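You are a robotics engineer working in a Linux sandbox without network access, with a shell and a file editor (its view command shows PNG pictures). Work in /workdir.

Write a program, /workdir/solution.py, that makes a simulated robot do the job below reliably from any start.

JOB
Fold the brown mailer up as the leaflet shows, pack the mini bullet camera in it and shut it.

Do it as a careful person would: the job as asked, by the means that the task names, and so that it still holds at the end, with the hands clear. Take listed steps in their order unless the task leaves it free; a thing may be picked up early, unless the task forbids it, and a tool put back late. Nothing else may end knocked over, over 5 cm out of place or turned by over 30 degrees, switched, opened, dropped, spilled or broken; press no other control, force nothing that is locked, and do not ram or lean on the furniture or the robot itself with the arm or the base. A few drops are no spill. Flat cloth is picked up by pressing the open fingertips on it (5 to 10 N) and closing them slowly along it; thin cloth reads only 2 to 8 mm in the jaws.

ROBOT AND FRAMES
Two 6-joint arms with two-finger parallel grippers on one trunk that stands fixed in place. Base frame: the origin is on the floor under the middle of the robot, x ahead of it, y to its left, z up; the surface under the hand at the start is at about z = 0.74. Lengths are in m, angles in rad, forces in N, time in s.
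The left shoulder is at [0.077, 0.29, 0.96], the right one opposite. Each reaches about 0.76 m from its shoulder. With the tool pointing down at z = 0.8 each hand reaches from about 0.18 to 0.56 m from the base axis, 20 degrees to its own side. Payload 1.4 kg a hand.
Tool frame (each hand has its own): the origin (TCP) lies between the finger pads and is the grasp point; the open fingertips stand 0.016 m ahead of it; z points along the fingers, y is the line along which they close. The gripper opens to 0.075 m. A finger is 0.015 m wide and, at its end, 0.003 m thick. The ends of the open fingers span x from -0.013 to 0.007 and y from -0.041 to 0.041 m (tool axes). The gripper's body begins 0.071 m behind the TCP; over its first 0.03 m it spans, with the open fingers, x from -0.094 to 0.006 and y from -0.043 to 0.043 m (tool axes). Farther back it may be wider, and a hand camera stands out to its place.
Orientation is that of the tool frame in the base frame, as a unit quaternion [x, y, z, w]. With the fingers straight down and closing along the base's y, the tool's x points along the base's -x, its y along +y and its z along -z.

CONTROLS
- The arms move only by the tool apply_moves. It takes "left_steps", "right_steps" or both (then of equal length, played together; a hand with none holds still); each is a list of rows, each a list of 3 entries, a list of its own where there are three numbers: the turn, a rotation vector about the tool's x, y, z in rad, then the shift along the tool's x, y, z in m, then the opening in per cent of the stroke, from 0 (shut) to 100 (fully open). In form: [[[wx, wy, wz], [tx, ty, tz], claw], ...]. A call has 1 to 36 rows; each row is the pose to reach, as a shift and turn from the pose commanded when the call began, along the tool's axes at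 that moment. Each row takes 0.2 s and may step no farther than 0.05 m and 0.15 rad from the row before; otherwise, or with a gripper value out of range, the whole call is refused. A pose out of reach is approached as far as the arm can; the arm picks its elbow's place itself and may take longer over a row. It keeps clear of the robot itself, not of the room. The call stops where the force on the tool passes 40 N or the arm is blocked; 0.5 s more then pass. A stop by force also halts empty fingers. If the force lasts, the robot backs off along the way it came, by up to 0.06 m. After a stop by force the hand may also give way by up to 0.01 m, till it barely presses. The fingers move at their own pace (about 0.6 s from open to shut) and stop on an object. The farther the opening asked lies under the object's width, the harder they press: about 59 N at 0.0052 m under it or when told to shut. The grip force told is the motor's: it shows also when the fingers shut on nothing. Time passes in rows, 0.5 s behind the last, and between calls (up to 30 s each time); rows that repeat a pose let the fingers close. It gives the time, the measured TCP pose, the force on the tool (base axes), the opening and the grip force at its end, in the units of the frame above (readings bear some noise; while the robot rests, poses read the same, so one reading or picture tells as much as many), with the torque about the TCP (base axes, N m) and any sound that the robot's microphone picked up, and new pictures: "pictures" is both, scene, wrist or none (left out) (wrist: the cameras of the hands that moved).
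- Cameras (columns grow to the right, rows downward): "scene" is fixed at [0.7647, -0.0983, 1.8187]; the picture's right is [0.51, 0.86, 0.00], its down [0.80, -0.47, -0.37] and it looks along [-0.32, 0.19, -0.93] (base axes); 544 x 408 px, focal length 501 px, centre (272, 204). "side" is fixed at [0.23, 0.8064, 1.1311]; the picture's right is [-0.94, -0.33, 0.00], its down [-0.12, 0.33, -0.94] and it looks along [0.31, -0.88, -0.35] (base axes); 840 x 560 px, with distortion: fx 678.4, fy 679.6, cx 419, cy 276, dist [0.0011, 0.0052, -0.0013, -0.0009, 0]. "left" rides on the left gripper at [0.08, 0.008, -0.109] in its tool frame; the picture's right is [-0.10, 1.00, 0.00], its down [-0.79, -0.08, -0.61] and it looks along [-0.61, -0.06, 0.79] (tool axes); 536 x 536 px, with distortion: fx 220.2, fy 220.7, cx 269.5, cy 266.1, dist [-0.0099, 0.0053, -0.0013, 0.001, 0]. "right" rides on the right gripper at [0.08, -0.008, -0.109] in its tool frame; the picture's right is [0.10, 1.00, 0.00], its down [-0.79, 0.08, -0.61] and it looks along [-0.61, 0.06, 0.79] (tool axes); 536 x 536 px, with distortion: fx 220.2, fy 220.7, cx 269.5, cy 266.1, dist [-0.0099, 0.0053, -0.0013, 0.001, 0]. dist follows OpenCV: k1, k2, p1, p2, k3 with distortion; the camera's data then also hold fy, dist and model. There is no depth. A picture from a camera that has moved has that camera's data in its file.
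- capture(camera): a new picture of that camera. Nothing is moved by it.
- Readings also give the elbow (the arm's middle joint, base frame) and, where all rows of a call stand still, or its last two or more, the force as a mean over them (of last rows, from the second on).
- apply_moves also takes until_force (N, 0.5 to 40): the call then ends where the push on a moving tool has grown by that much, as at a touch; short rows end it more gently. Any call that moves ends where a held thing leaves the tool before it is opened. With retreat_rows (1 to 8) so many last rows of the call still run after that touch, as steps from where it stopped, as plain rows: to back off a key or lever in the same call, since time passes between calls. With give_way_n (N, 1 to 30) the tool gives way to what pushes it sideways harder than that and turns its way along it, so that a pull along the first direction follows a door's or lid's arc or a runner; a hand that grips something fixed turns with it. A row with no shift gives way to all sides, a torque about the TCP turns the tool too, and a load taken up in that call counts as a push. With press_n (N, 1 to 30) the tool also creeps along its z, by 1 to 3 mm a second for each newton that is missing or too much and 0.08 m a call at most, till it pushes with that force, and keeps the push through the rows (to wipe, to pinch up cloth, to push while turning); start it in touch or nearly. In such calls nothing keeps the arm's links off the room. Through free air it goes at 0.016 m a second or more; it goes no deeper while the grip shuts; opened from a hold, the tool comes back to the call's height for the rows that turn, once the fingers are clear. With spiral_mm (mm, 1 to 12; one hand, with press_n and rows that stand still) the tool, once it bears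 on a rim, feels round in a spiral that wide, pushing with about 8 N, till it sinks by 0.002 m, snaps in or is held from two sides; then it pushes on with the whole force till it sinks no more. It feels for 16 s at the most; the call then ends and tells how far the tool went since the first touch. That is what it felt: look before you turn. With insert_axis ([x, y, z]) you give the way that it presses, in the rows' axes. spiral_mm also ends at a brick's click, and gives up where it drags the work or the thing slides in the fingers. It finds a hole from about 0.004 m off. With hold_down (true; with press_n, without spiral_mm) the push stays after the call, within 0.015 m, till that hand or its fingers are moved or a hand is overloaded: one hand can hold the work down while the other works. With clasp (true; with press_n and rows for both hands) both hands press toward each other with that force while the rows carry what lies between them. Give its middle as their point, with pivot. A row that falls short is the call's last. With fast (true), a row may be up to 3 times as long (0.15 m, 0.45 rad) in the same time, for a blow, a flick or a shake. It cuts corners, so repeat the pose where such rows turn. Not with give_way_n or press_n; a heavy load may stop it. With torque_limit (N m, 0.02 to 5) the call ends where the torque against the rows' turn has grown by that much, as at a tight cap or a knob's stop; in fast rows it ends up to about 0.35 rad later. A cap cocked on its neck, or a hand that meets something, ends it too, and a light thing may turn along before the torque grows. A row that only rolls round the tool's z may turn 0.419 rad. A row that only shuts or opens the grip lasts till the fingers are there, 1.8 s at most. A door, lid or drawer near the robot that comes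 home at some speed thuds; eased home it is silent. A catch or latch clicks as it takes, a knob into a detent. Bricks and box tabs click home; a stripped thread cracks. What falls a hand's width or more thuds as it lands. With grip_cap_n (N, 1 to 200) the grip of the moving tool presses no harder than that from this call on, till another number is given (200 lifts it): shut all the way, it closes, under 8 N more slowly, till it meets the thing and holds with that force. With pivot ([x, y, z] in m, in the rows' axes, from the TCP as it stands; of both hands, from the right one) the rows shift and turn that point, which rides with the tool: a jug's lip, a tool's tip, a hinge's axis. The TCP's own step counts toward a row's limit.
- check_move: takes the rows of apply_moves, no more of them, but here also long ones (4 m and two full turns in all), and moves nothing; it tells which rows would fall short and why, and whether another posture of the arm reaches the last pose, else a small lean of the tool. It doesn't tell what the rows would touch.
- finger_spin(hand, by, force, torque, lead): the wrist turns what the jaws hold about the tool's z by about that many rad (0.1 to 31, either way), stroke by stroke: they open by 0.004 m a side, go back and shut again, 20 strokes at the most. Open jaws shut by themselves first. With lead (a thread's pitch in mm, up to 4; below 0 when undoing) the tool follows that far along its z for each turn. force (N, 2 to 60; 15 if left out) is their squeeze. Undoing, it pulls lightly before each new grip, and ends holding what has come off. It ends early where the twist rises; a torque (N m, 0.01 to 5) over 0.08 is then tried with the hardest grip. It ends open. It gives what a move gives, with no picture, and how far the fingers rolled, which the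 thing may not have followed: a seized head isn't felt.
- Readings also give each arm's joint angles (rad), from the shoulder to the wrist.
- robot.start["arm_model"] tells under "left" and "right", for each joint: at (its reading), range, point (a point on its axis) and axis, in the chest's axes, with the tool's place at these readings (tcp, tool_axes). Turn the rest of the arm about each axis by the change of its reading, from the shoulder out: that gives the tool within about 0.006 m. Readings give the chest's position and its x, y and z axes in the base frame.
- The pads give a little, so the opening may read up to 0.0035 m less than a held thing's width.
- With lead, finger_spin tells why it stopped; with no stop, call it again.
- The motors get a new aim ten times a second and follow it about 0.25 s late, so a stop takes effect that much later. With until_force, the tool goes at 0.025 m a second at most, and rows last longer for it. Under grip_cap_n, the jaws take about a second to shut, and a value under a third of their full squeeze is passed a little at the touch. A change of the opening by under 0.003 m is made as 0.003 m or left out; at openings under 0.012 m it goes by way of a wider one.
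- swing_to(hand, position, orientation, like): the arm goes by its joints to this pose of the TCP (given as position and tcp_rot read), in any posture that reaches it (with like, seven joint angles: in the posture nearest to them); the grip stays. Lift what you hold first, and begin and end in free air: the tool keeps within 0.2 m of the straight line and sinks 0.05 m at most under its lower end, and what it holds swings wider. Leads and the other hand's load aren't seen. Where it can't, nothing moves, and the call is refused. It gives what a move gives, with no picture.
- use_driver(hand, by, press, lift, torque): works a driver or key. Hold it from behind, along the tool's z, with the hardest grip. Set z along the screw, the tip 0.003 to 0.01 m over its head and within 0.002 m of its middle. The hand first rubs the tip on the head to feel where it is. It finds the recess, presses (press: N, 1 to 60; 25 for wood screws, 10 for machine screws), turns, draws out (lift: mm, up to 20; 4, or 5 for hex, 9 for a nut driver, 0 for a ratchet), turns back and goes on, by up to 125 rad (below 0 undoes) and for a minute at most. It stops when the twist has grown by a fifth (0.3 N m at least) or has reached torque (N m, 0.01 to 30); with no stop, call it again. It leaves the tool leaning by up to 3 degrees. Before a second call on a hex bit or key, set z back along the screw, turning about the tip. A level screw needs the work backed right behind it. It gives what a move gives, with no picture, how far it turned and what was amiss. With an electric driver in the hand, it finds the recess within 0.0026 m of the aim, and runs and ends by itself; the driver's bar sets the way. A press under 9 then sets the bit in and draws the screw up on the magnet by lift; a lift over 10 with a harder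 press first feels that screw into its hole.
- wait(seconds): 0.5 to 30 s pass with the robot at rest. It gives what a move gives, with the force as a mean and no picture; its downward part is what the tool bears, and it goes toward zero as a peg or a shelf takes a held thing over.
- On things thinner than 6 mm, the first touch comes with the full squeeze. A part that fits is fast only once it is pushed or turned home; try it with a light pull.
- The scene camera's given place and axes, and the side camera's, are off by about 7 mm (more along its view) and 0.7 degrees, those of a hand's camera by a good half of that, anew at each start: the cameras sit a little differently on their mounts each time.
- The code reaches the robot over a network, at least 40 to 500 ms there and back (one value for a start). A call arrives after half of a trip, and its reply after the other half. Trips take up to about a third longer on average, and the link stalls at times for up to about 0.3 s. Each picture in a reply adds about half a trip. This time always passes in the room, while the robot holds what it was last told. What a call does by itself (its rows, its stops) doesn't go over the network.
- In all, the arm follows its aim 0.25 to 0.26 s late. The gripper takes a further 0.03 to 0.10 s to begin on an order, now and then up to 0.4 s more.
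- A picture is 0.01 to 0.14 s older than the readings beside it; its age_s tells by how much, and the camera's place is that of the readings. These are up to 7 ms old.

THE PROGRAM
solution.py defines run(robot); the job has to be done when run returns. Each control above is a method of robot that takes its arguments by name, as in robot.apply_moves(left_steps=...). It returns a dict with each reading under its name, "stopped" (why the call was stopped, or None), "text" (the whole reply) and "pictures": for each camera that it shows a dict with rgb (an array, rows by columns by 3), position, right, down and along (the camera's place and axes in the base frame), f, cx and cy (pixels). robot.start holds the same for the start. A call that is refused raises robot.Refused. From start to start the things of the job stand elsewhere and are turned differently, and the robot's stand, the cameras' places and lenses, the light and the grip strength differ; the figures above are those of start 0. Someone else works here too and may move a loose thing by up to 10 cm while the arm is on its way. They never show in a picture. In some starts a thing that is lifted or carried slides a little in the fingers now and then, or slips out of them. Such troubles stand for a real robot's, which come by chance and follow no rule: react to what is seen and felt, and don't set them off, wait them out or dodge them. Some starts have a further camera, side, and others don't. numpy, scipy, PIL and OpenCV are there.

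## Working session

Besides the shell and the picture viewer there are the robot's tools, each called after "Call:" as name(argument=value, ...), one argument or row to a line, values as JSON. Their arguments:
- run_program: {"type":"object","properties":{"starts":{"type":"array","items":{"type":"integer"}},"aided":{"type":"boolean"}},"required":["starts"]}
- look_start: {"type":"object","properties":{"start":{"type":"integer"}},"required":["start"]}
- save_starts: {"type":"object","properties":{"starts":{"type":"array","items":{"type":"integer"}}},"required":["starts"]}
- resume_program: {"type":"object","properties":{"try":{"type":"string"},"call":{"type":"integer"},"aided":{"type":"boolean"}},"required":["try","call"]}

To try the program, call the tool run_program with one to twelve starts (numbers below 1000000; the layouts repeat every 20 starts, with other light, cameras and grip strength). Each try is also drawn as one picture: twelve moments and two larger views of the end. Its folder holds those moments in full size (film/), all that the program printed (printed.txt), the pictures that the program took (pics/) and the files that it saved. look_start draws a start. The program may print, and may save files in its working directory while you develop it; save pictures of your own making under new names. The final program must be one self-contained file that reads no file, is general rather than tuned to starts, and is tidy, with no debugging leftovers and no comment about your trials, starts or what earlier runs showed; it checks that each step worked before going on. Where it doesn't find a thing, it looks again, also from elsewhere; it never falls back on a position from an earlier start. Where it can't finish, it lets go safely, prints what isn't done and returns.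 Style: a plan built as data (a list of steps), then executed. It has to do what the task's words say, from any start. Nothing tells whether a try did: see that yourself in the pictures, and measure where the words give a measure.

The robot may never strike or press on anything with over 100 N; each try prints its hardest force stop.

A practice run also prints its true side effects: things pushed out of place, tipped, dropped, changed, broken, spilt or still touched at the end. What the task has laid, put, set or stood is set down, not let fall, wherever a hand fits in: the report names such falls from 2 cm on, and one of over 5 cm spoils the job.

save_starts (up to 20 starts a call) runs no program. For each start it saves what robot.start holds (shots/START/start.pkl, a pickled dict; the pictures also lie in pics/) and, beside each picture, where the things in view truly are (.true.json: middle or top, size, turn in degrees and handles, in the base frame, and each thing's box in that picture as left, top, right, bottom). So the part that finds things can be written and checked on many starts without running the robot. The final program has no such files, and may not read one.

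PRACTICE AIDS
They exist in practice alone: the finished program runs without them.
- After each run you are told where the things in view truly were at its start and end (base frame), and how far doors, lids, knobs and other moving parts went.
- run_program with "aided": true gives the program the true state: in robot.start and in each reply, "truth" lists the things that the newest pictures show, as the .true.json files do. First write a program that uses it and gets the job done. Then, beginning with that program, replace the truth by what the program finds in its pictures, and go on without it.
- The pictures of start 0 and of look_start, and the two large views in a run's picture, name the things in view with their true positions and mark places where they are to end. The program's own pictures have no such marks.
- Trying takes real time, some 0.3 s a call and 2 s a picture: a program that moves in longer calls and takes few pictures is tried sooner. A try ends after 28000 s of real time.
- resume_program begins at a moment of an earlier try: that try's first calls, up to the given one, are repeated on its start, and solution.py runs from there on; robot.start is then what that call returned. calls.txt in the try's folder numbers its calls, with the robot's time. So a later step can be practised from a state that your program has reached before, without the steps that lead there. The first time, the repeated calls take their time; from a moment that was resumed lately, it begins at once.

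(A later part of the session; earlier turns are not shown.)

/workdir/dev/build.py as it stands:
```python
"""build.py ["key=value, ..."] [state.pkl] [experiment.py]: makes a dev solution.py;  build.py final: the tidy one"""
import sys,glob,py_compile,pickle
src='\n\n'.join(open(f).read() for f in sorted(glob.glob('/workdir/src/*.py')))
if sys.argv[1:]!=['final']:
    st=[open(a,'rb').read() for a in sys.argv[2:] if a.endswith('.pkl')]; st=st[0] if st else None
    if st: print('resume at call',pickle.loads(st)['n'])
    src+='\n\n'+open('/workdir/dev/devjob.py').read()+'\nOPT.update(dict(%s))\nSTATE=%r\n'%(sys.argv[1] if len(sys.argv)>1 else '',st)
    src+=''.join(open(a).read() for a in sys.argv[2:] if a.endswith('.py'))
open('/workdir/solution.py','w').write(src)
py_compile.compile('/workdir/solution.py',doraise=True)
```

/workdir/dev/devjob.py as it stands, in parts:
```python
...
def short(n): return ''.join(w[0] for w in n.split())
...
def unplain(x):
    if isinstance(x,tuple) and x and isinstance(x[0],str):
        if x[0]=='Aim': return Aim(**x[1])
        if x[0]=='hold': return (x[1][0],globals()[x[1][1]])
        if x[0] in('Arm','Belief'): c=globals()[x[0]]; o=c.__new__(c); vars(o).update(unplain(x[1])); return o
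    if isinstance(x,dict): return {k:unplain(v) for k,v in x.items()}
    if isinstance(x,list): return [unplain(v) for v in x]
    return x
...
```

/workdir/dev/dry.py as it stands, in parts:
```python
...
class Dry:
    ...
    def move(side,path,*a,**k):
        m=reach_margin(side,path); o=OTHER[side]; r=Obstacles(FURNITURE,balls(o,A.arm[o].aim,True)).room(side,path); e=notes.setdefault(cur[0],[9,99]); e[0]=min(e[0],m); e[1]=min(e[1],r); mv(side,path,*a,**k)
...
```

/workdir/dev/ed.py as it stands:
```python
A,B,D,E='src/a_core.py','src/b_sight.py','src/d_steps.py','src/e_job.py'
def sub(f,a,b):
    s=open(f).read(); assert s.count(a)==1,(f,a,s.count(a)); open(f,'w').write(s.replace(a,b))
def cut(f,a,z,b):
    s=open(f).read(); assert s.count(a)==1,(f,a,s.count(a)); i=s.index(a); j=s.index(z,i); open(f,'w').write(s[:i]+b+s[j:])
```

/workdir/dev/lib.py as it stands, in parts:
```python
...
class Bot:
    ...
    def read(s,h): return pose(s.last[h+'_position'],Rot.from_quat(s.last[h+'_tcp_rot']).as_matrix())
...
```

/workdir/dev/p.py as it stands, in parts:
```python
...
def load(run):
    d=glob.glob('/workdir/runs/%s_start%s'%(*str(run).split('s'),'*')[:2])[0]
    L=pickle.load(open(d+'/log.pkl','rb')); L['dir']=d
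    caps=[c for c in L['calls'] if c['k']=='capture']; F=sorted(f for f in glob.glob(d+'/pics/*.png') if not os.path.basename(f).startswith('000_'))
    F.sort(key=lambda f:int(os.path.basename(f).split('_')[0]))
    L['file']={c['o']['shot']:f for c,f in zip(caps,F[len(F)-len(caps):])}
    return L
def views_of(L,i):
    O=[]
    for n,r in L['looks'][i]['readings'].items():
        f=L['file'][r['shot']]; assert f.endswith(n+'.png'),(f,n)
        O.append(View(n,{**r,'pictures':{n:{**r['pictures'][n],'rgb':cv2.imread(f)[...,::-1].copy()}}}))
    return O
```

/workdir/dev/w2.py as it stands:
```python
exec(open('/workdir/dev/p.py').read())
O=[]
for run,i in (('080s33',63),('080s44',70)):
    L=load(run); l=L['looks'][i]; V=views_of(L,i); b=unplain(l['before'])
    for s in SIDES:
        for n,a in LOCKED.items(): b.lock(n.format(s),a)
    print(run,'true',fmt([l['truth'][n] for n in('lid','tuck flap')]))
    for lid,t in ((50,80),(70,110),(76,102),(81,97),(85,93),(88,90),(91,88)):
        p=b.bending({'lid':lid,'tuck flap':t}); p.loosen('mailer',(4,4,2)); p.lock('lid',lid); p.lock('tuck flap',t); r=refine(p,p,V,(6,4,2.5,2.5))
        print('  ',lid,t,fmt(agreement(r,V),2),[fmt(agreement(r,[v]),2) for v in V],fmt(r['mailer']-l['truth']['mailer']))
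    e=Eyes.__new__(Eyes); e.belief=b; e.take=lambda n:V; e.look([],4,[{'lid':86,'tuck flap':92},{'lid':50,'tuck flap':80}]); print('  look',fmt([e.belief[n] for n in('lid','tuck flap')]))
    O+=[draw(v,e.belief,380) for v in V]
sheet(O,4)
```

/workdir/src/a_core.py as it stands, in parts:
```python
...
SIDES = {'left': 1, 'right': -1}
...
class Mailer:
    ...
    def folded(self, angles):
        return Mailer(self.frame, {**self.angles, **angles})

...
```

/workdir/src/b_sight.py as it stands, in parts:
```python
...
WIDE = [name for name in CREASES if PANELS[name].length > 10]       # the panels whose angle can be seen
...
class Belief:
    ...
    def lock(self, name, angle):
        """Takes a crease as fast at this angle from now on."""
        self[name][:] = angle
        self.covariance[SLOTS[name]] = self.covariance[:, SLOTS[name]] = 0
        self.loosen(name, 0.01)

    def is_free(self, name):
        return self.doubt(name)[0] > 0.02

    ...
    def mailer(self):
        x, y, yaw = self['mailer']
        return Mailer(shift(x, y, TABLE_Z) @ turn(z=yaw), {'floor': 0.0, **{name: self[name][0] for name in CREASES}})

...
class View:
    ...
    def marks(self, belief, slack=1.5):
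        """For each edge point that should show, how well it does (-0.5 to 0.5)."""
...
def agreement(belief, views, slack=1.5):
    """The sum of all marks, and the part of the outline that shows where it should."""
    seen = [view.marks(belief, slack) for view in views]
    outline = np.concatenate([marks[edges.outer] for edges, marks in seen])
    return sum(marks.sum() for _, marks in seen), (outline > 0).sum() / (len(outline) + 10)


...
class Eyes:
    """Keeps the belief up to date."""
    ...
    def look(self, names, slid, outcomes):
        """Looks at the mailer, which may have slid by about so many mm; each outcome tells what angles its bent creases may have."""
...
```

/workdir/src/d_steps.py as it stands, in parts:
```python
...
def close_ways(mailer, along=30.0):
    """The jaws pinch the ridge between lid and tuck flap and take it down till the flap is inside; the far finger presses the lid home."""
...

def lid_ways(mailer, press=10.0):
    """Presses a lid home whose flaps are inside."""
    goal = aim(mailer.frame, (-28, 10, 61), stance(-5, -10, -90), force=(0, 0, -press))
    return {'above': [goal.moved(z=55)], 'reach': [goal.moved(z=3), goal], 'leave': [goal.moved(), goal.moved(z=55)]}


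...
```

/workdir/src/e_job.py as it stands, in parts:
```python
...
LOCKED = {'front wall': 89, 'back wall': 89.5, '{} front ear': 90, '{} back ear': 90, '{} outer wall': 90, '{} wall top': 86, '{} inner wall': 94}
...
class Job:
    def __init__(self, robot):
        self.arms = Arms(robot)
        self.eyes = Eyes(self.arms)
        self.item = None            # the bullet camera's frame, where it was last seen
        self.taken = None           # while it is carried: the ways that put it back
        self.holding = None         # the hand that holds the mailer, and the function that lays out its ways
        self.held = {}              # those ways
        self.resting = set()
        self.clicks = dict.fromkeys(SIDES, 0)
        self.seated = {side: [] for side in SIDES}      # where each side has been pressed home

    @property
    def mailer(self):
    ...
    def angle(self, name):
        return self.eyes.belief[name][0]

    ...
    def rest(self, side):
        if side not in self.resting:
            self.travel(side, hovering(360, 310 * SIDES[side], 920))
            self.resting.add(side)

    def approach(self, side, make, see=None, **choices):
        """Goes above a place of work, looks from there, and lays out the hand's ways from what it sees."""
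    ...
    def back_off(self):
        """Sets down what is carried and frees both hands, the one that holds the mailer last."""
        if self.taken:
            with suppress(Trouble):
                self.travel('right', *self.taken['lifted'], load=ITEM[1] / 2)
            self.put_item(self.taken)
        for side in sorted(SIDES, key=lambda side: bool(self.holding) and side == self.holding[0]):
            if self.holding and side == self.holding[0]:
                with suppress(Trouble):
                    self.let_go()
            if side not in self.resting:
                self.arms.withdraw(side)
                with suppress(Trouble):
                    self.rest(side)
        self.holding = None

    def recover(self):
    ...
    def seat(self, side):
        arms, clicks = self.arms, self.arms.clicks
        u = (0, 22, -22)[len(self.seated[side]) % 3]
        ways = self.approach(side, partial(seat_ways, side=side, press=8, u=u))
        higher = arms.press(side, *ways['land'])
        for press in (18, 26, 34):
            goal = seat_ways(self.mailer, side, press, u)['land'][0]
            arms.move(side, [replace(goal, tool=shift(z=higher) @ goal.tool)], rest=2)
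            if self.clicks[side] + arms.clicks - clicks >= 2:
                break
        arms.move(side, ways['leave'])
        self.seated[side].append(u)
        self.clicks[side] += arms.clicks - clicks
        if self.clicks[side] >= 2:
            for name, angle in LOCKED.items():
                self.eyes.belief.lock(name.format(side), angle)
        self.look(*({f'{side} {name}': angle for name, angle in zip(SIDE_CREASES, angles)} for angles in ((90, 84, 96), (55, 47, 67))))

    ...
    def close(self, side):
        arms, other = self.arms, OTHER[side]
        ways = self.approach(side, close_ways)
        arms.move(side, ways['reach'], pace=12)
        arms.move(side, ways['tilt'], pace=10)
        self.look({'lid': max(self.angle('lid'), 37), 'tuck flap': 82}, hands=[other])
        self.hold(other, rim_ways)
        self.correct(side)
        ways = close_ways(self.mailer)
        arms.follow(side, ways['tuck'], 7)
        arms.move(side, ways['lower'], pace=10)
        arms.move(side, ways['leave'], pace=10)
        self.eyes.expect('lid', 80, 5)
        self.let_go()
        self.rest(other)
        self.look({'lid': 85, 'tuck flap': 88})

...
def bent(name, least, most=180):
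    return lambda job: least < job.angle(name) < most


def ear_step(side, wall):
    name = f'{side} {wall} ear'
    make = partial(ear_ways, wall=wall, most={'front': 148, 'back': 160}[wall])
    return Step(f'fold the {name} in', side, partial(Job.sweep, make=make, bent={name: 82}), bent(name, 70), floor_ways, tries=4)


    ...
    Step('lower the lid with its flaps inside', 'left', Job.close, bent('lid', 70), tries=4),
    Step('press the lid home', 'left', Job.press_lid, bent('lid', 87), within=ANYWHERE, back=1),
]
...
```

View /workdir/dev/m.png

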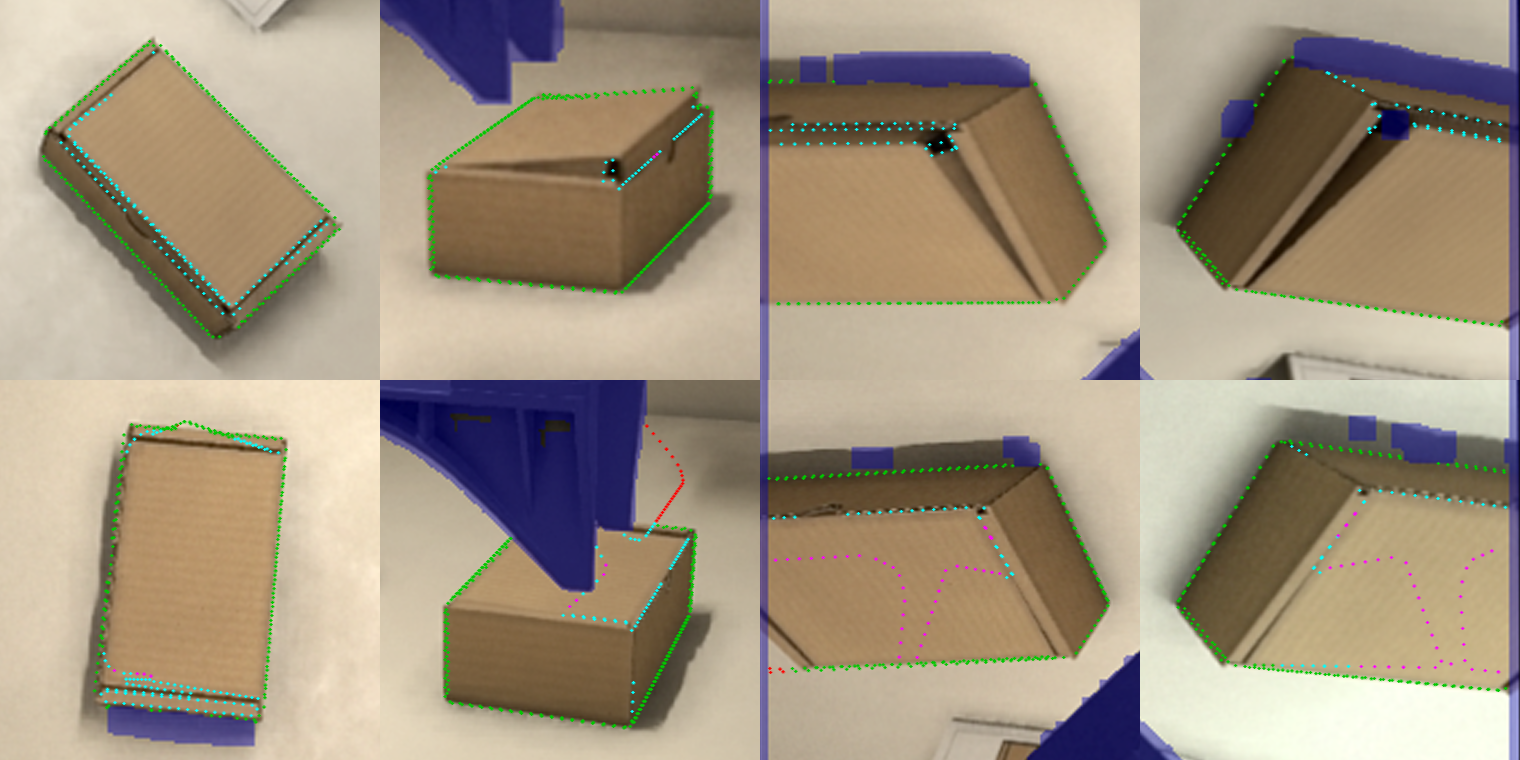

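```bash
cd /workdir && cat > dev/reg.py <<'EOF'
"""reg.py runs... : replays the looks that follow a bend with the present code; prints the larger errors"""
exec(open('/workdir/dev/p.py').read())
from multiprocessing import Pool
def one(run):
    L=load(run); out=[]; E=[]
    for i,l in enumerate(L['looks']):
        if 'before' not in l or not l['truth'] or not any(l['bent']): continue
        V=views_of(L,i); b=unplain(l['before']); T=l['truth']
        if os.environ.get('NOSIDE'): V=[v for v in V if v.name!='side']
        for s in SIDES:
            if T.get(f'{s} wall top',[0])[0]>80.5 and T[f'{s} outer wall'][0]>85:
                for n,a in LOCKED.items(): b.lock(n.format(s),a)
        e=Eyes.__new__(Eyes); e.belief=b; e.take=lambda n:V
        try: e.look([],l['slid'],l['bent'])
        except Trouble: out.append('L%d unclear'%i); continue
        err={n:e.belief[n][0]-T[n][0] for n in WIDE if n in l['fresh'] and e.belief.is_free(n)}; E+=[min(abs(x),30) for n,x in err.items() if 'inner' not in n]
        bad={n:x for n,x in err.items() if abs(x)>(7 if 'inner' not in n else 15)}
        if bad: out.append('L%d '%i+' '.join('%s=%.0f%+.0f'%(short(n),T[n][0],x) for n,x in bad.items()))
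    return run,np.mean(E),out
if __name__=='__main__':
    for r,m,o in Pool(2).map(one,sys.argv[1:],1): print(r,'%.2f'%m,' | '.join(o))
EOF
R="080s33 080s44 080s41 080s47"; time python3 dev/reg.py $R
cp src/b_sight.py /tmp/b0.py
python3 - <<'EOF'
exec(open('/workdir/dev/ed.py').read())
sub(B,"return sum(marks.sum() for _, marks in seen),","return sum((marks - 0.25).sum() for _, marks in seen),")
EOF
python3 dev/reg.py $R
```

```text
080s33 1.06 L63 tf=97+17
080s44 0.86 
080s41 0.82 L47 rbe=97-13 | L51 liw=58-26
080s47 0.99 L26 fw=73+11 | L28 fw=73+10
080s33 1.06 L63 tf=97+17
080s44 0.87 
080s41 0.82 L47 liw=60-33 rbe=97-12 | L51 liw=58-26
080s47 0.99 L26 fw=73+11 | L28 fw=73+10
real	0m56.473s
user	1m35.941s
sys	0m0.658s
```

```bash
cd /workdir && python3 dev/w2.py | cut -c1-30; NOSIDE=1 python3 dev/reg.py 080s33 080s44 080s41 080s47
```

```text
080s33 true 81 97
   50 80 75.70 0.86 ['65.76 0.
   70 110 129.90 0.94 ['63.59 
   76 102 143.78 0.96 ['51.41 
   81 97 157.60 0.98 ['50.68 0
   85 93 155.66 0.99 ['48.12 0
   88 90 147.56 0.98 ['47.54 0
   91 88 145.38 0.98 ['47.06 0
  look 83 114
080s44 true 91 89
   50 80 88.64 0.91 ['19.43 0.
   70 110 145.25 0.96 ['52.10 
   76 102 149.82 0.96 ['53.26 
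   81 97 149.58 0.97 ['52.13 0
   85 93 158.59 0.98 ['49.20 0
   88 90 162.00 0.99 ['42.34 0
   91 88 162.37 0.99 ['42.05 0
  look 90 84
080s33 1.28 L60 l=28+20 tf=96-20 | L63 tf=97+17
080s44 0.84 
080s41 0.96 L37 lbe=86-28 liw=73-46 | L47 liw=60-33 rbe=97-13 | L51 liw=58-26
080s47 1.06 L26 fw=73+10 | L28 fw=73+10
```

```bash
cd /workdir && for i in $(seq 0 19); do ls shots/$i/pics | grep -q side && echo -n "$i:S " || echo -n "$i:- "; done; echo; python3 - <<'EOF'
exec(open('/workdir/dev/ed.py').read())
sub(E,"""partial(Job.sweep, make=make, bent={name: 82}), bent(name, 70), floor_ways, tries=4)""","""partial(Job.sweep, make=make, bent={name: 82, f'{wall} wall': leaning}), bent(name, 70),
                floor_ways, tries=4)""")
sub(E,"""    make = partial(ear_ways, wall=wall, most={'front': 148, 'back': 160}[wall])
""","""    most, leaning = {'front': (148, 78), 'back': (160, 54)}[wall]
    make = partial(ear_ways, wall=wall, most=most)
""")
sub(E,"""            if self.clicks[side] + arms.clicks - clicks >= 2:
                break
""","""            if press > 20 and self.clicks[side] + arms.clicks - clicks >= 2:
                break
""")
sub(E,"""        ways = self.approach(side, close_ways)
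        arms.move(side, ways['reach'], pace=12)""","""        ways = self.approach(side, close_ways)
        rest, self.pressed = {name: self.angle(name) for name in ('lid', 'tuck flap')}, False
        arms.move(side, ways['reach'], pace=12)""")
sub(E,"ways = close_ways(self.mailer)\n","ways = close_ways(self.mailer.folded(rest))\n")
sub(E,"self.look({'lid': 85, 'tuck flap': 88})","self.look({'lid': 86, 'tuck flap': 92}, {'lid': 50, 'tuck flap': 80})")
sub(E,"""        self.rest(side)
        self.look({'lid': 90})""","""        self.rest(side)
        self.pressed = True
        self.look({'lid': 90})""")
sub(E,"Job.press_lid, bent('lid', 87)","Job.press_lid, lambda job: job.pressed and job.angle('lid') > 86")
sub(E,"""# where each side has been pressed home
""","""# where each side has been pressed home
        self.pressed = False        # whether the lid has been
""")
sub(D,"def lid_ways(mailer, press=10.0):","def lid_ways(mailer, press=12.0):")
EOF
cat dev/dry.py | head -40; python3 dev/dry.py 4 7 2>&1 | tail -12 | cut -c1-220
```

```text
0:S 1:S 2:S 3:S 4:S 5:S 6:S 7:S 8:S 9:S 10:S 11:S 12:S 13:S 14:S 15:S 16:S 17:S 18:S 19:S 
"""dry.py [layouts]: runs the plan on a robot that just goes where it is told; reports reach and room."""
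exec(open('/workdir/dev/h.py').read())
class Dry:
    class Refused(Exception): pass
    def __init__(s,st):
        s.T={h:read_tool(st,h) for h in SIDES}; s.w={h:75. for h in SIDES}; s.start=s.reply(); s.start['pictures']={'scene':0}; s.rows=0; s.click=''
    def reply(s,text=''):
        r={'stopped':None,'text':text,'pictures':{}}
        for h in SIDES: r.update({h+'_position':s.T[h][:3,3]/1e3,h+'_tcp_rot':Rotation.from_matrix(s.T[h][:3,:3]).as_quat(),h+'_width':max(s.w[h],40)/1e3,h+'_grip_force':0,h+'_contact_force':np.zeros(3)})
        return r
    def apply_moves(s,grip_cap_n=None,**k):
        for key,rows in k.items():
            h=key.split('_')[0]; w,t,c=rows[-1]; s.T[h]=s.T[h]@rigid(np.multiply(t,1e3),turn(*np.degrees(w))[:3,:3]); s.w[h]=c*.75; s.rows+=len(rows)
        return s.reply()
    def swing_to(s,**k): return s.reply()
def dry(n):
    st=pickle.load(open(f'/workdir/shots/{n}/start.pkl','rb')); it=[t for t in json.load(open(f'/workdir/shots/{n}/pics/000_scene.true.json'))['things'] if 'camera' in t['name']][0]
    R=Dry(st); job=Job(R); E,A=job.eyes,job.arms; notes={}; cur=[0]; looks=[0]
    E.take=lambda names:[]
    def fb(*a): E.belief=E.belief.changed('mailer',LAY[n])
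    def look(names,slid,bent,*a):
        looks[0]+=len(names)
        for k,v in bent[0].items(): E.belief=E.belief.changed(k,v)
    E.find_blank,E.look=fb,look; E.item=lambda *a:job.item if job.item is not None else shift(*np.multiply(it['centre'][:2],1e3),TABLE_Z)@turn(z=it['yaw'])
    A.tool=lambda side:A.arm[side].aim.tool
    mv=A.move
    def move(side,path,*a,**k):
        m=reach_margin(side,path); o=OTHER[side]; r=Obstacles(FURNITURE,balls(o,A.arm[o].aim,True)).room(side,path); e=notes.setdefault(cur[0],[9,99]); e[0]=min(e[0],m); e[1]=min(e[1],r); mv(side,path,*a,**k)
    A.move=move
    def wrap(i,s):
        def act(j,h):
            if 'roll the' in s.goal: j.clicks[s.goal.split()[2]]=2
            s.act(j,h)
        def done(j): cur[0]=i; return s.done(j)
        return replace(s,act=act,done=done)
    t=time.time()
    try: left=execute(job,[wrap(i,s) for i,s in enumerate(PLAN)])
    except Trouble as e: left=PLAN[cur[0]:]; print('  ',e)
    return '%d %s rows %d pics %d %.0fs | '%(n,[s.goal for s in left][:1],R.rows,looks[0],time.time()-t)+' '.join('S%d:%.2f/%.0f'%(i,*e) for i,e in notes.items() if e[0]<.08 or e[1]<8)
import multiprocessing as mp
4 [] rows 2278 pics 157 3s | S17:0.98/5
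7 [] rows 2272 pics 157 3s | S17:0.98/5
```

```bash
cd /workdir && python3 dev/build.py "oracle=False"; cat dev/brief.py
```

```text
"""brief.py run [first step] [last step]: dev.txt without the looks that show nothing new"""
import sys,glob,re
a=int(sys.argv[2]) if len(sys.argv)>2 else 0; z=int(sys.argv[3]) if len(sys.argv)>3 else 99
for d in sorted(glob.glob('/workdir/runs/%s_start%s'%(*sys.argv[1].split('s'),'*')[:2])):
    print('==',d.split('/')[-1]); o=''; step=0; pose=None
    for l in open(d+'/dev.txt'):
        l=l.rstrip(); m=re.match(r'S(\d+) #(\d+)',l)
        if m:
            step=int(m[1])
            if a<=step<=z: o+='\nS%s#%s'%m.groups()
            continue
        if not a<=step<=z: continue
        m=re.match(r'  L(\d+) #(\d+) (\w+) q([\d.]+) (\d+)s \|(.*)@(\S+ \S+ \S+)( z\d+)? *(?:\| d (\S+ \S+ \S+))?(.*)',l)
        if m:
            p=[float(x) for x in m[7].split()]; moved=pose is None or max(abs(x-y) for x,y in zip(p,pose))>4
            extra=m[10].strip(); q=float(m[4])
            if m[6].strip() or moved or extra or q<.8 or m[8]:
                o+=' [L%s %s%s%s%s%s]'%(m[1],m[6].strip(),' @'+m[7] if moved else '',m[8] or '',' q%.2f'%q if q<.8 else '',' ERR '+extra if extra else '')
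                if moved: pose=p
            continue
        if 'heard' in l: o+=' <%s>'%' '.join(re.findall('click|thud|crack',l)); continue
        if '   stop #' in l: o+=' <%s %s>'%(l.split(':')[0].strip(),'left-tool' if 'left the tool' in l else 'force' if 'force' in l else 'blocked'); continue
        o+=' {%s}'%l.strip()[:110]
    print(o.strip())
```

Call:
run_program(
  starts=[41,47,55,58],
  aided=true,
)

```text
start 41: the program ran to its end; ended at 1113 s after 791 calls; force stops 2, the hardest at 41 N; side effects: none; picture: runs/082_start41/film.png
truly, at the start (base frame, m): brown mailer middle [0.338, 0.14, 0.741], turned -128.0 degrees; mini bullet camera middle [0.376, -0.235, 0.761], turned -69.0 degrees; brown mailer inside top [0.341, 0.138, 0.743], turned -128.0 degrees; brown mailer right back ear middle [0.333, 0.001, 0.741], turned to 0.0 degrees (shut 90.0, open 0.0); brown mailer left outer wall middle [0.413, 0.237, 0.741], turned to -0.0 degrees (shut 90.0, open 0.0); brown mailer right lid wing middle [0.406, -0.042, 0.741], turned to 0.0 degrees (shut 90.0, open 0.0); brown mailer front wall middle [0.273, 0.191, 0.741], turned to 0.0 degrees (shut 90.0, open 0.0); brown mailer back wall middle [0.404, 0.09, 0.741], turned to -0.0 degrees (shut 90.0, open 0.0); brown mailer left front ear middle [0.343, 0.28, 0.741], turned to -0.0 degrees (shut 90.0, open 0.0); brown mailer left back ear middle [0.472, 0.18, 0.741], turned to 0.0 degrees (shut 90.0, open 0.0); brown mailer left wall top middle [0.433, 0.263, 0.741], turned to 0.0 degrees (shut 90.0, open 0.0); brown mailer right inner wall middle [0.224, -0.007, 0.741], turned to 0.0 degrees (shut 90.0, open 0.0); brown mailer right wall top middle [0.243,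 0.018, 0.741], turned to 0.0 degrees (shut 90.0, open 0.0); brown mailer right outer wall middle [0.263, 0.043, 0.741], turned to -0.0 degrees (shut 90.0, open 0.0); brown mailer left inner wall middle [0.452, 0.288, 0.741], turned to 0.0 degrees (shut 90.0, open 0.0); brown mailer lid middle [0.468, 0.04, 0.741], turned to -0.0 degrees (shut 90.0, open 0.0)
truly, at the end (base frame, m): brown mailer middle [0.549, -0.175, 0.741], turned -120.0 degrees; mini bullet camera middle [0.548, -0.172, 0.764], turned -38.0 degrees; brown mailer right lid wing middle [0.508, -0.247, 0.819], turned to 87.8 degrees (shut 90.0, open 0.0); brown mailer right wall top middle [0.504, -0.253, 0.8], turned to 85.3 degrees (shut 90.0, open 0.0); brown mailer right outer wall middle [0.502, -0.256, 0.771], turned to 89.5 degrees (shut 90.0, open 0.0); brown mailer right inner wall middle [0.506, -0.25, 0.772], turned to 94.0 degrees (shut 90.0, open 0.0); brown mailer tuck flap middle [0.507, -0.151, 0.864], turned to 52.7 degrees (shut 90.0, open 0.0); brown mailer lid middle [0.562, -0.183, 0.834], turned to 48.8 degrees (shut 90.0, open 0.0); brown mailer front wall middle [0.502, -0.148, 0.77], turned to 90.7 degrees (shut 90.0, open 0.0); brown mailer back wall middle [0.596, -0.202, 0.771], turned to 89.4 degrees (shut 90.0, open 0.0); brown mailer left lid wing middle [0.591, -0.104, 0.819], turned to 87.8 degrees (shut 90.0, open 0.0); brown mailer left wall top middle [0.594, -0.097, 0.8], turned to 83.5 degrees (shut 90.0, open 0.0); brown mailer left front ear middle [0.568, -0.082, 0.769], turned to 89.5 degrees (shut 90.0, open 0.0); brown mailer left inner wall middle [0.592, -0.1, 0.772], turned to 95.7 degrees (shut 90.0, open 0.0); brown mailer left outer wall middle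 [0.596, -0.094, 0.771], turned to 89.6 degrees (shut 90.0, open 0.0)
truly, parts that move: brown mailer right back ear turns from 90 (shut) to 0 (open) degrees: 0 at the start, 0 to 159.6 on the way, 89.5 at the end; brown mailer left outer wall turns from 90 (shut) to 0 (open) degrees: -0 at the start, -1.6 to 90.3 on the way, 89.6 at the end; brown mailer right lid wing turns from 90 (shut) to 0 (open) degrees: 0 at the start, 0 to 160.9 on the way, 87.8 at the end; brown mailer front wall turns from 90 (shut) to 0 (open) degrees: 0 at the start, 0 to 151.7 on the way, 90.7 at the end; brown mailer back wall turns from 90 (shut) to 0 (open) degrees: -0 at the start, -0 to 130.2 on the way, 89.4 at the end; brown mailer left front ear turns from 90 (shut) to 0 (open) degrees: -0 at the start, -46.6 to 150.1 on the way, 89.5 at the end; brown mailer left back ear turns from 90 (shut) to 0 (open) degrees: 0 at the start, 0 to 154.4 on the way, 89.5 at the end; brown mailer left wall top turns from 90 (shut) to 0 (open) degrees: 0 at the start, 0 to 91.9 on the way, 83.5 at the end
lower the lid with its flaps inside: the left arm cannot get there
lower the lid with its flaps inside: the mailer is not seen clearly
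lower the lid with its flaps inside: the mailer is not seen clearly
left ['lower the lid with its flaps inside']

start 47: the program ran to its end; ended at 1060 s after 699 calls; force stops 0; side effects: none; picture: runs/082_start47/film.png
truly, at the start (base frame, m): brown mailer middle [0.422, 0.157, 0.741], turned -58.0 degrees; mini bullet camera middle [0.467, -0.106, 0.761], turned 98.0 degrees; brown mailer inside top [0.426, 0.159, 0.743], turned -58.0 degrees; brown mailer left front ear middle [0.293, 0.21, 0.741], turned to -0.0 degrees (shut 90.0, open 0.0); brown mailer left outer wall middle [0.358, 0.261, 0.741], turned to -0.0 degrees (shut 90.0, open 0.0); brown mailer left wall top middle [0.341, 0.288, 0.741], turned to 0.0 degrees (shut 90.0, open 0.0); brown mailer left inner wall middle [0.324, 0.315, 0.741], turned to 0.0 degrees (shut 90.0, open 0.0); brown mailer front wall middle [0.352, 0.113, 0.741], turned to 0.0 degrees (shut 90.0, open 0.0); brown mailer left back ear middle [0.432, 0.296, 0.741], turned to 0.0 degrees (shut 90.0, open 0.0); brown mailer back wall middle [0.493, 0.201, 0.741], turned to -0.0 degrees (shut 90.0, open 0.0); brown mailer left lid wing middle [0.508, 0.331, 0.741], turned to 0.0 degrees (shut 90.0, open 0.0); brown mailer right front ear middle [0.413, 0.017, 0.741], turned to -0.0 degrees (shut 90.0, open 0.0); brown mailer lid middle [0.562, 0.243, 0.741], turned to -0.0 degrees (shut 90.0, open 0.0); brown mailer right outer wall middle [0.487, 0.053, 0.741], turned to -0.0 degrees (shut 90.0, open 0.0); brown mailer right back ear middle [0.551, 0.103, 0.741], turned to 0.0 degrees (shut 90.0, open 0.0); brown mailer right wall top middle [0.504, 0.025, 0.741], turned to 0.0 degrees (shut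 90.0, open 0.0)
truly, at the end (base frame, m): brown mailer middle [0.53, -0.163, 0.741], turned -138.0 degrees; mini bullet camera middle [0.539, -0.159, 0.764], turned 126.0 degrees; brown mailer right lid wing middle [0.469, -0.219, 0.818], turned to 87.8 degrees (shut 90.0, open 0.0); brown mailer right wall top middle [0.463, -0.224, 0.799], turned to 92.7 degrees (shut 90.0, open 0.0); brown mailer right outer wall middle [0.461, -0.226, 0.771], turned to 89.5 degrees (shut 90.0, open 0.0); brown mailer right inner wall middle [0.466, -0.222, 0.771], turned to 86.6 degrees (shut 90.0, open 0.0); brown mailer tuck flap middle [0.496, -0.126, 0.861], turned to 52.7 degrees (shut 90.0, open 0.0); brown mailer lid middle [0.539, -0.174, 0.833], turned to 50.1 degrees (shut 90.0, open 0.0); brown mailer front wall middle [0.494, -0.124, 0.77], turned to 90.8 degrees (shut 90.0, open 0.0); brown mailer back wall middle [0.566, -0.203, 0.771], turned to 89.8 degrees (shut 90.0, open 0.0); brown mailer left lid wing middle [0.591, -0.107, 0.818], turned to 87.8 degrees (shut 90.0, open 0.0); brown mailer left wall top middle [0.596, -0.102, 0.8], turned to 82.5 degrees (shut 90.0, open 0.0); brown mailer left inner wall middle [0.594, -0.105, 0.772], turned to 96.8 degrees (shut 90.0, open 0.0); brown mailer left front ear middle [0.576, -0.08, 0.769], turned to 89.5 degrees (shut 90.0, open 0.0); brown mailer left outer wall middle [0.599, -0.1, 0.771], turned to 89.6 degrees (shut 90.0, open 0.0)
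truly, parts that move: brown mailer left front ear turns from 90 (shut) to 0 (open) degrees: -0 at the start, -28.8 to 151.3 on the way, 89.5 at the end; brown mailer left outer wall turns from 90 (shut) to 0 (open) degrees: -0 at the start, -2.1 to 90.3 on the way, 89.6 at the end; brown mailer left wall top turns from 90 (shut) to 0 (open) degrees: 0 at the start, 0 to 94.3 on the way, 82.5 at the end; brown mailer left inner wall turns from 90 (shut) to 0 (open) degrees: 0 at the start, 0 to 111.4 on the way, 96.8 at the end; brown mailer front wall turns from 90 (shut) to 0 (open) degrees: 0 at the start, 0 to 147.3 on the way, 90.8 at the end; brown mailer left back ear turns from 90 (shut) to 0 (open) degrees: 0 at the start, 0 to 157.4 on the way, 89.5 at the end; brown mailer back wall turns from 90 (shut) to 0 (open) degrees: -0 at the start, -0 to 129.4 on the way, 89.8 at the end; brown mailer left lid wing turns from 90 (shut) to 0 (open) degrees: 0 at the start, -14.6 to 161.7 on the way, 87.8 at the end
lower the lid with its flaps inside: the left arm cannot get there
lower the lid with its flaps inside: the mailer is not seen clearly
left ['lower the lid with its flaps inside']

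start 55: the program ran to its end; ended at 995 s after 572 calls; force stops 1, the hardest at 42 N; side effects: none; picture: runs/082_start55/film.png
truly, at the start (base frame, m): brown mailer middle [0.379, 0.108, 0.741], turned -125.0 degrees; mini bullet camera middle [0.467, -0.154, 0.761], turned -105.0 degrees; brown mailer inside top [0.383, 0.106, 0.743], turned -125.0 degrees; brown mailer front wall middle [0.312, 0.156, 0.741], turned to 0.0 degrees (shut 90.0, open 0.0); brown mailer left front ear middle [0.379, 0.248, 0.741], turned to -0.0 degrees (shut 90.0, open 0.0); brown mailer right front ear middle [0.247, 0.063, 0.741], turned to -0.0 degrees (shut 90.0, open 0.0); brown mailer left outer wall middle [0.45, 0.208, 0.741], turned to -0.0 degrees (shut 90.0, open 0.0); brown mailer right outer wall middle [0.308, 0.009, 0.741], turned to -0.0 degrees (shut 90.0, open 0.0); brown mailer left wall top middle [0.469, 0.235, 0.741], turned to 0.0 degrees (shut 90.0, open 0.0); brown mailer right wall top middle [0.289, -0.018, 0.741], turned to 0.0 degrees (shut 90.0, open 0.0); brown mailer back wall middle [0.447, 0.06, 0.741], turned to -0.0 degrees (shut 90.0, open 0.0); brown mailer left inner wall middle [0.488, 0.26, 0.741], turned to 0.0 degrees (shut 90.0, open 0.0); brown mailer right inner wall middle [0.271, -0.044, 0.741], turned to 0.0 degrees (shut 90.0, open 0.0); brown mailer left back ear middle [0.512, 0.154, 0.741], turned to 0.0 degrees (shut 90.0, open 0.0); brown mailer right back ear middle [0.38, -0.031, 0.741], turned to 0.0 degrees (shut 90.0, open 0.0); brown mailer lid middle [0.513, 0.013, 0.741], turned to -0.0 degrees (shut 90.0, open 0.0)
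truly, at the end (base frame, m): brown mailer middle [0.437, 0.007, 0.741], turned -100.0 degrees; brown mailer left wall top middle [0.452, 0.096, 0.8], turned to 84.4 degrees (shut 90.0, open 0.0); brown mailer left outer wall middle [0.453, 0.099, 0.771], turned to 89.5 degrees (shut 90.0, open 0.0); brown mailer right wall top middle [0.421, -0.082, 0.8], turned to 84.9 degrees (shut 90.0, open 0.0); brown mailer left inner wall middle [0.452, 0.092, 0.772], turned to 94.8 degrees (shut 90.0, open 0.0); brown mailer left lid wing middle [0.452, 0.088, 0.776], turned to 89.0 degrees (shut 90.0, open 0.0); brown mailer right outer wall middle [0.421, -0.085, 0.771], turned to 89.6 degrees (shut 90.0, open 0.0); brown mailer right inner wall middle [0.422, -0.079, 0.772], turned to 95.3 degrees (shut 90.0, open 0.0); brown mailer right lid wing middle [0.423, -0.075, 0.776], turned to 87.8 degrees (shut 90.0, open 0.0); brown mailer front wall middle [0.383, 0.016, 0.77], turned to 89.2 degrees (shut 90.0, open 0.0); brown mailer tuck flap middle [0.386, 0.016, 0.769], turned to 88.0 degrees (shut 90.0, open 0.0); brown mailer lid middle [0.437, 0.007, 0.797], turned to 91.5 degrees (shut 90.0, open 0.0); brown mailer back wall middle [0.489, -0.002, 0.771], turned to 91.0 degrees (shut 90.0, open 0.0); mailer leaflet middle [0.747, 0.101, 0.873], turned -88.0 degrees
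truly, parts that move: brown mailer front wall turns from 90 (shut) to 0 (open) degrees: 0 at the start, 0 to 147.3 on the way, 89.2 at the end; brown mailer left front ear turns from 90 (shut) to 0 (open) degrees: -0 at the start, -29 to 153.2 on the way, 89.5 at the end; brown mailer right front ear turns from 90 (shut) to 0 (open) degrees: -0 at the start, -29 to 155.1 on the way, 89.5 at the end; brown mailer left outer wall turns from 90 (shut) to 0 (open) degrees: -0 at the start, -1.9 to 90.3 on the way, 89.5 at the end; brown mailer right outer wall turns from 90 (shut) to 0 (open) degrees: -0 at the start, -0 to 90.4 on the way, 89.6 at the end; brown mailer left wall top turns from 90 (shut) to 0 (open) degrees: 0 at the start, 0 to 94 on the way, 84.4 at the end; brown mailer right wall top turns from 90 (shut) to 0 (open) degrees: 0 at the start, 0 to 98 on the way, 84.9 at the end; brown mailer back wall turns from 90 (shut) to 0 (open) degrees: -0 at the start, -0 to 130.1 on the way, 91 at the end
left []

start 58: the program ran to its end; ended at 981 s after 594 calls; force stops 0; side effects: none; picture: runs/082_start58/film.png
truly, at the start (base frame, m): brown mailer middle [0.321, 0.131, 0.741], turned -60.0 degrees; mini bullet camera middle [0.376, -0.156, 0.761], turned -177.0 degrees; brown mailer inside top [0.324, 0.133, 0.743], turned -60.0 degrees; brown mailer right front ear middle [0.306, -0.009, 0.741], turned to -0.0 degrees (shut 90.0, open 0.0); brown mailer right inner wall middle [0.414, -0.032, 0.741], turned to 0.0 degrees (shut 90.0, open 0.0); brown mailer right wall top middle [0.398, -0.004, 0.741], turned to 0.0 degrees (shut 90.0, open 0.0); brown mailer right outer wall middle [0.382, 0.024, 0.741], turned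 to -0.0 degrees (shut 90.0, open 0.0); brown mailer left outer wall middle [0.26, 0.237, 0.741], turned to -0.0 degrees (shut 90.0, open 0.0); brown mailer front wall middle [0.249, 0.09, 0.741], turned to 0.0 degrees (shut 90.0, open 0.0); brown mailer back wall middle [0.393, 0.172, 0.741], turned to -0.0 degrees (shut 90.0, open 0.0); brown mailer left front ear middle [0.194, 0.189, 0.741], turned to -0.0 degrees (shut 90.0, open 0.0); brown mailer left wall top middle [0.244, 0.265, 0.741], turned to 0.0 degrees (shut 90.0, open 0.0); brown mailer left back ear middle [0.335, 0.27, 0.741], turned to 0.0 degrees (shut 90.0, open 0.0); brown mailer left inner wall middle [0.228, 0.293, 0.741], turned to 0.0 degrees (shut 90.0, open 0.0); brown mailer lid middle [0.464, 0.212, 0.741], turned to -0.0 degrees (shut 90.0, open 0.0); brown mailer right back ear middle [0.448, 0.072, 0.741], turned to 0.0 degrees (shut 90.0, open 0.0)
truly, at the end (base frame, m): brown mailer middle [0.42, 0.024, 0.741], turned -100.0 degrees; brown mailer left wall top middle [0.435, 0.113, 0.8], turned to 83.1 degrees (shut 90.0, open 0.0); brown mailer left outer wall middle [0.436, 0.116, 0.771], turned to 89.6 degrees (shut 90.0, open 0.0); brown mailer left inner wall middle [0.435, 0.109, 0.772], turned to 96.2 degrees (shut 90.0, open 0.0); brown mailer left lid wing middle [0.434, 0.105, 0.776], turned to 89.0 degrees (shut 90.0, open 0.0); brown mailer right wall top middle [0.404, -0.065, 0.799], turned to 92.8 degrees (shut 90.0, open 0.0); brown mailer right outer wall middle [0.404, -0.068, 0.771], turned to 89.5 degrees (shut 90.0, open 0.0); brown mailer right inner wall middle [0.405, -0.061, 0.771], turned to 86.5 degrees (shut 90.0, open 0.0); brown mailer right lid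 wing middle [0.406, -0.057, 0.776], turned to 89.4 degrees (shut 90.0, open 0.0); brown mailer front wall middle [0.366, 0.033, 0.77], turned to 89.2 degrees (shut 90.0, open 0.0); brown mailer tuck flap middle [0.369, 0.033, 0.769], turned to 88.3 degrees (shut 90.0, open 0.0); brown mailer lid middle [0.42, 0.024, 0.797], turned to 91.3 degrees (shut 90.0, open 0.0); brown mailer back wall middle [0.472, 0.015, 0.771], turned to 91.2 degrees (shut 90.0, open 0.0); mailer leaflet middle [0.698, 0.075, 0.873], turned -93.0 degrees
truly, parts that move: brown mailer right front ear turns from 90 (shut) to 0 (open) degrees: -0 at the start, -31.7 to 156.5 on the way, 89.5 at the end; brown mailer right inner wall turns from 90 (shut) to 0 (open) degrees: 0 at the start, 0 to 111.1 on the way, 86.5 at the end; brown mailer right wall top turns from 90 (shut) to 0 (open) degrees: 0 at the start, -0.1 to 98.1 on the way, 92.8 at the end; brown mailer right outer wall turns from 90 (shut) to 0 (open) degrees: -0 at the start, -0 to 90.4 on the way, 89.5 at the end; brown mailer left outer wall turns from 90 (shut) to 0 (open) degrees: -0 at the start, -2 to 90.3 on the way, 89.6 at the end; brown mailer front wall turns from 90 (shut) to 0 (open) degrees: 0 at the start, 0 to 148 on the way, 89.2 at the end; brown mailer back wall turns from 90 (shut) to 0 (open) degrees: -0 at the start, -0 to 129.3 on the way, 91.2 at the end; brown mailer left front ear turns from 90 (shut) to 0 (open) degrees: -0 at the start, -31.7 to 151 on the way, 89.5 at the end
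left []
```

```bash
cd /workdir; python3 dev/brief.py 082 2 23 | sed 's/ ERR[^]]*\]/]/g' | cut -c1-330
```

```text
== 082_start41
S2#25 [L3  @338 140 -38] [L4 lbe=28]
S3#45 [L6 lbe=50 @362 77 43]
S4#60 [L8 bw=31 lbe=70 @350 34 1] [L10 bw=65 lbe=22 @436 22 -1]
S5#92 [L12 fw=6 bw=61] <stop #121 force> [L14 fw=10] <stop #138 force> [L16  @446 17 -1] [L18 fw=15] [L20 fw=18]
S6#178 [L24 fw=86 lfe=-10 rfe=-10]
S7#220 [L25 ] [L26 fw=89 lfe=-22 rfe=-22]
S8#251 [L28 ] [L30 fw=72 lfe=-16 rfe=-16]
S9#276 [L32 fw=77 lfe=83]
S10#291 [L33 ] [L34 bw=51 lbe=79]
S11#303 [L35 ] [L38 rfe=87]
S12#332 [L40 bw=55 rbe=90]
S13#347 [L42 fw=90] [L44 fw=72] [L46 fw=90]
S14#383 [L48 bw=86 rbe=85] [L49 ] [L50 low=12 lwt=6 liw=6] <stop #410 left-tool> [L51 fw=86 lfe=90 lbe=90 low=90 lwt=78 liw=101 @446 10 2]
S15#419 [L52 bw=83] <click click> [L53 fw=88 bw=88 lwt=86 liw=94]
S16#439 [L55  @447 5 1] [L57 row=9 rwt=5 riw=4 z744] <stop #463 left-tool> [L58 rfe=90 rbe=90 row=90 rwt=78 riw=101]
S17#472 [L59 ] <click click> [L60 bw=89 rwt=86 riw=93]
S18#488 {I61 item 420 -417 0 true 428 -416 761 -179} {I63 item 433 8 172 true 443 5 764 -7} [L64  @436 8 2]
S19#512 [L68 l=-4 tf=53]
S20#539 [L70 l=-2 llw=48]
S21#555 [L72 l=-4 llw=88]
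S22#568 [L74 liw=96] [L76 tf=49 rlw=48]
S23#599 [L77 l=-2] [L78 rlw=87]
== 082_start47
S2#26 [L3  @422 157 32] [L4 lbe=16] [L6 lbe=23]
S3#63 [L8 lbe=49 @358 80 43]
S4#78 [L10 bw=32 lbe=71 @340 37 1] [L12 bw=67 lbe=24 @421 25 -4]
S5#111 [L14 fw=6 bw=61] [L16 fw=21]
S6#148 [L20 fw=87 lfe=-12 rfe=-12]
S7#193
S8#193 [L24 fw=70 lfe=-9 rfe=-9]
S9#220 [L26 fw=75 lfe=81]
S10#235 [L28 bw=53 lbe=88]
S11#249 [L31 ] [L32 fw=78 rfe=85]
S12#279 [L33 ] [L34 bw=56 rbe=91]
S13#293 [L35 ] [L36 fw=88]
S14#305 [L37 ] [L38 bw=87 rbe=86] [L39 ] [L40 low=11 lwt=6 liw=5] <stop #334 left-tool> <stop #337 left-tool> <stop #339 left-tool> [L41 fw=85 lfe=89 lbe=90 low=90 lwt=77 liw=102 rbe=84]
S15#347 [L42 bw=83] <click click> [L43 fw=88 bw=88 lwt=85 liw=94]
S16#367 [L45  @417 19 -4] [L47 row=10 rwt=5 riw=5 z744] <stop #391 left-tool> [L48 rfe=90 rbe=90 row=90 rwt=78 riw=101]
S17#400 [L49 ] <click click> [L50 rwt=86 riw=93]
S18#416 {I51 item 405 -408 0 true 422 -404 761 1} [L52 bw=89] {I53 item 415 25 168 true 421 26 764 170} [L54  @411 22 -4]
S19#441 [L58 l=-3 tf=53]
S20#468 [L60 tf=48 llw=48]
S21#483 [L62 llw=85]
S22#497 [L64 liw=97] [L66 rlw=48]
S23#526 [L67 ] [L68 rlw=85]
== 082_start55
S2#27 [L4  @379 108 -35] [L5 lbe=30]
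S3#47 [L7 lbe=47 @381 69 42]
S4#62 [L9 bw=33 lbe=69 @350 27 2] [L11 bw=68 lbe=20 llw=-3 @428 15 -2]
S5#93 [L13 fw=6 bw=60 @421 13 -1] <stop #124 force> [L15 fw=18 @429 12 0]
S6#129 [L19 fw=87 lfe=-13 rfe=-13]
S7#173
S8#173 [L23 fw=70 lfe=-9 rfe=-9 q0.75]
S9#198 [L25 fw=77 lfe=84]
S10#213 [L26 ] [L27 bw=52 lbe=80]
S11#226 [L31 rfe=83]
S12#254 [L33 bw=55 rbe=90]
S13#268 [L35 fw=88]
S14#280 [L37 bw=86 rbe=84] [L38 ] [L39 low=10 lwt=5 liw=5 @425 5 -3] <stop #309 left-tool> [L40 lfe=89 lbe=89 low=90 lwt=79 liw=100]
S15#318 [L41 bw=83] <click click> [L42 bw=88 lwt=86 liw=93]
S16#338 [L46 row=10 rwt=5 riw=4 z743] <stop #363 left-tool> <stop #366 left-tool> [L47 rfe=90 rbe=90 row=90 rwt=75 riw=104]
S17#374 [L48 ] <click click> [L49 rwt=85 riw=94]
S18#390 {I50 item 411 -420 0 true 414 -425 761 -180} [L51 bw=89] {I52 item 426 15 176 true 425 9 764 -8} [L53  @419 6 -1]
S19#415 [L57 l=-4 tf=53]
S20#442 [L59 tf=51 llw=48]
S21#457 [L61 llw=85]
S22#470 [L63 liw=95] [L65 tf=46 rlw=49]
S23#499 [L67 rlw=85]
== 082_start58
S2#36 [L7  @321 131 30] [L8 lbe=19] [L10 lbe=39]
S3#75 [L12 lbe=50 @342 79 42]
S4#90 [L14 bw=30 lbe=71 @336 31 -1] [L16 bw=68 lbe=28 @415 24 -9]
S5#122 <stop #134 blocked> [L18 fw=15 bw=66]
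S6#139 [L22 fw=88 lfe=-14 rfe=-14]
S7#184
S8#184 [L25 ] [L26 fw=70 lfe=-10 rfe=-10]
S9#210 [L27 ] [L28 fw=76 lfe=82]
S10#224 [L30 bw=52 lbe=90]
S11#239 [L34 rfe=85]
S12#269 [L36 bw=56 rbe=91]
S13#284 [L38 fw=88 @420 25 -8]
S14#296 [L40 bw=87 rbe=86] [L41 ] [L42 low=11 lwt=6 liw=5] [L43 fw=86 lfe=90 low=90 lwt=76 liw=103 @416 20 -7]
S15#332 [L44 bw=82] <click click> [L45 fw=88 bw=88 lwt=85 liw=94]
S16#351 [L49 row=9 rwt=6 riw=5 z744] <stop #375 left-tool> <stop #377 left-tool> <stop #380 left-tool> [L50 rfe=90 rbe=90 row=90 rwt=77 riw=102]
S17#388 [L51 ] <click click> [L52 rwt=86 riw=93]
S18#404 {I53 item 414 -411 0 true 410 -423 761 -180} [L54 bw=89] {I55 item 421 42 168 true 420 28 764 -11}
S19#430 [L57 ] [L58  @411 27 -5] [L59 ] [L60 l=-3 tf=53]
S20#457 [L62 llw=48]
S21#472 [L64 llw=87]
S22#485 [L66 liw=97] [L67 ] [L68 tf=44 rlw=48]
S23#516 [L69 ] [L70 rlw=90]
```

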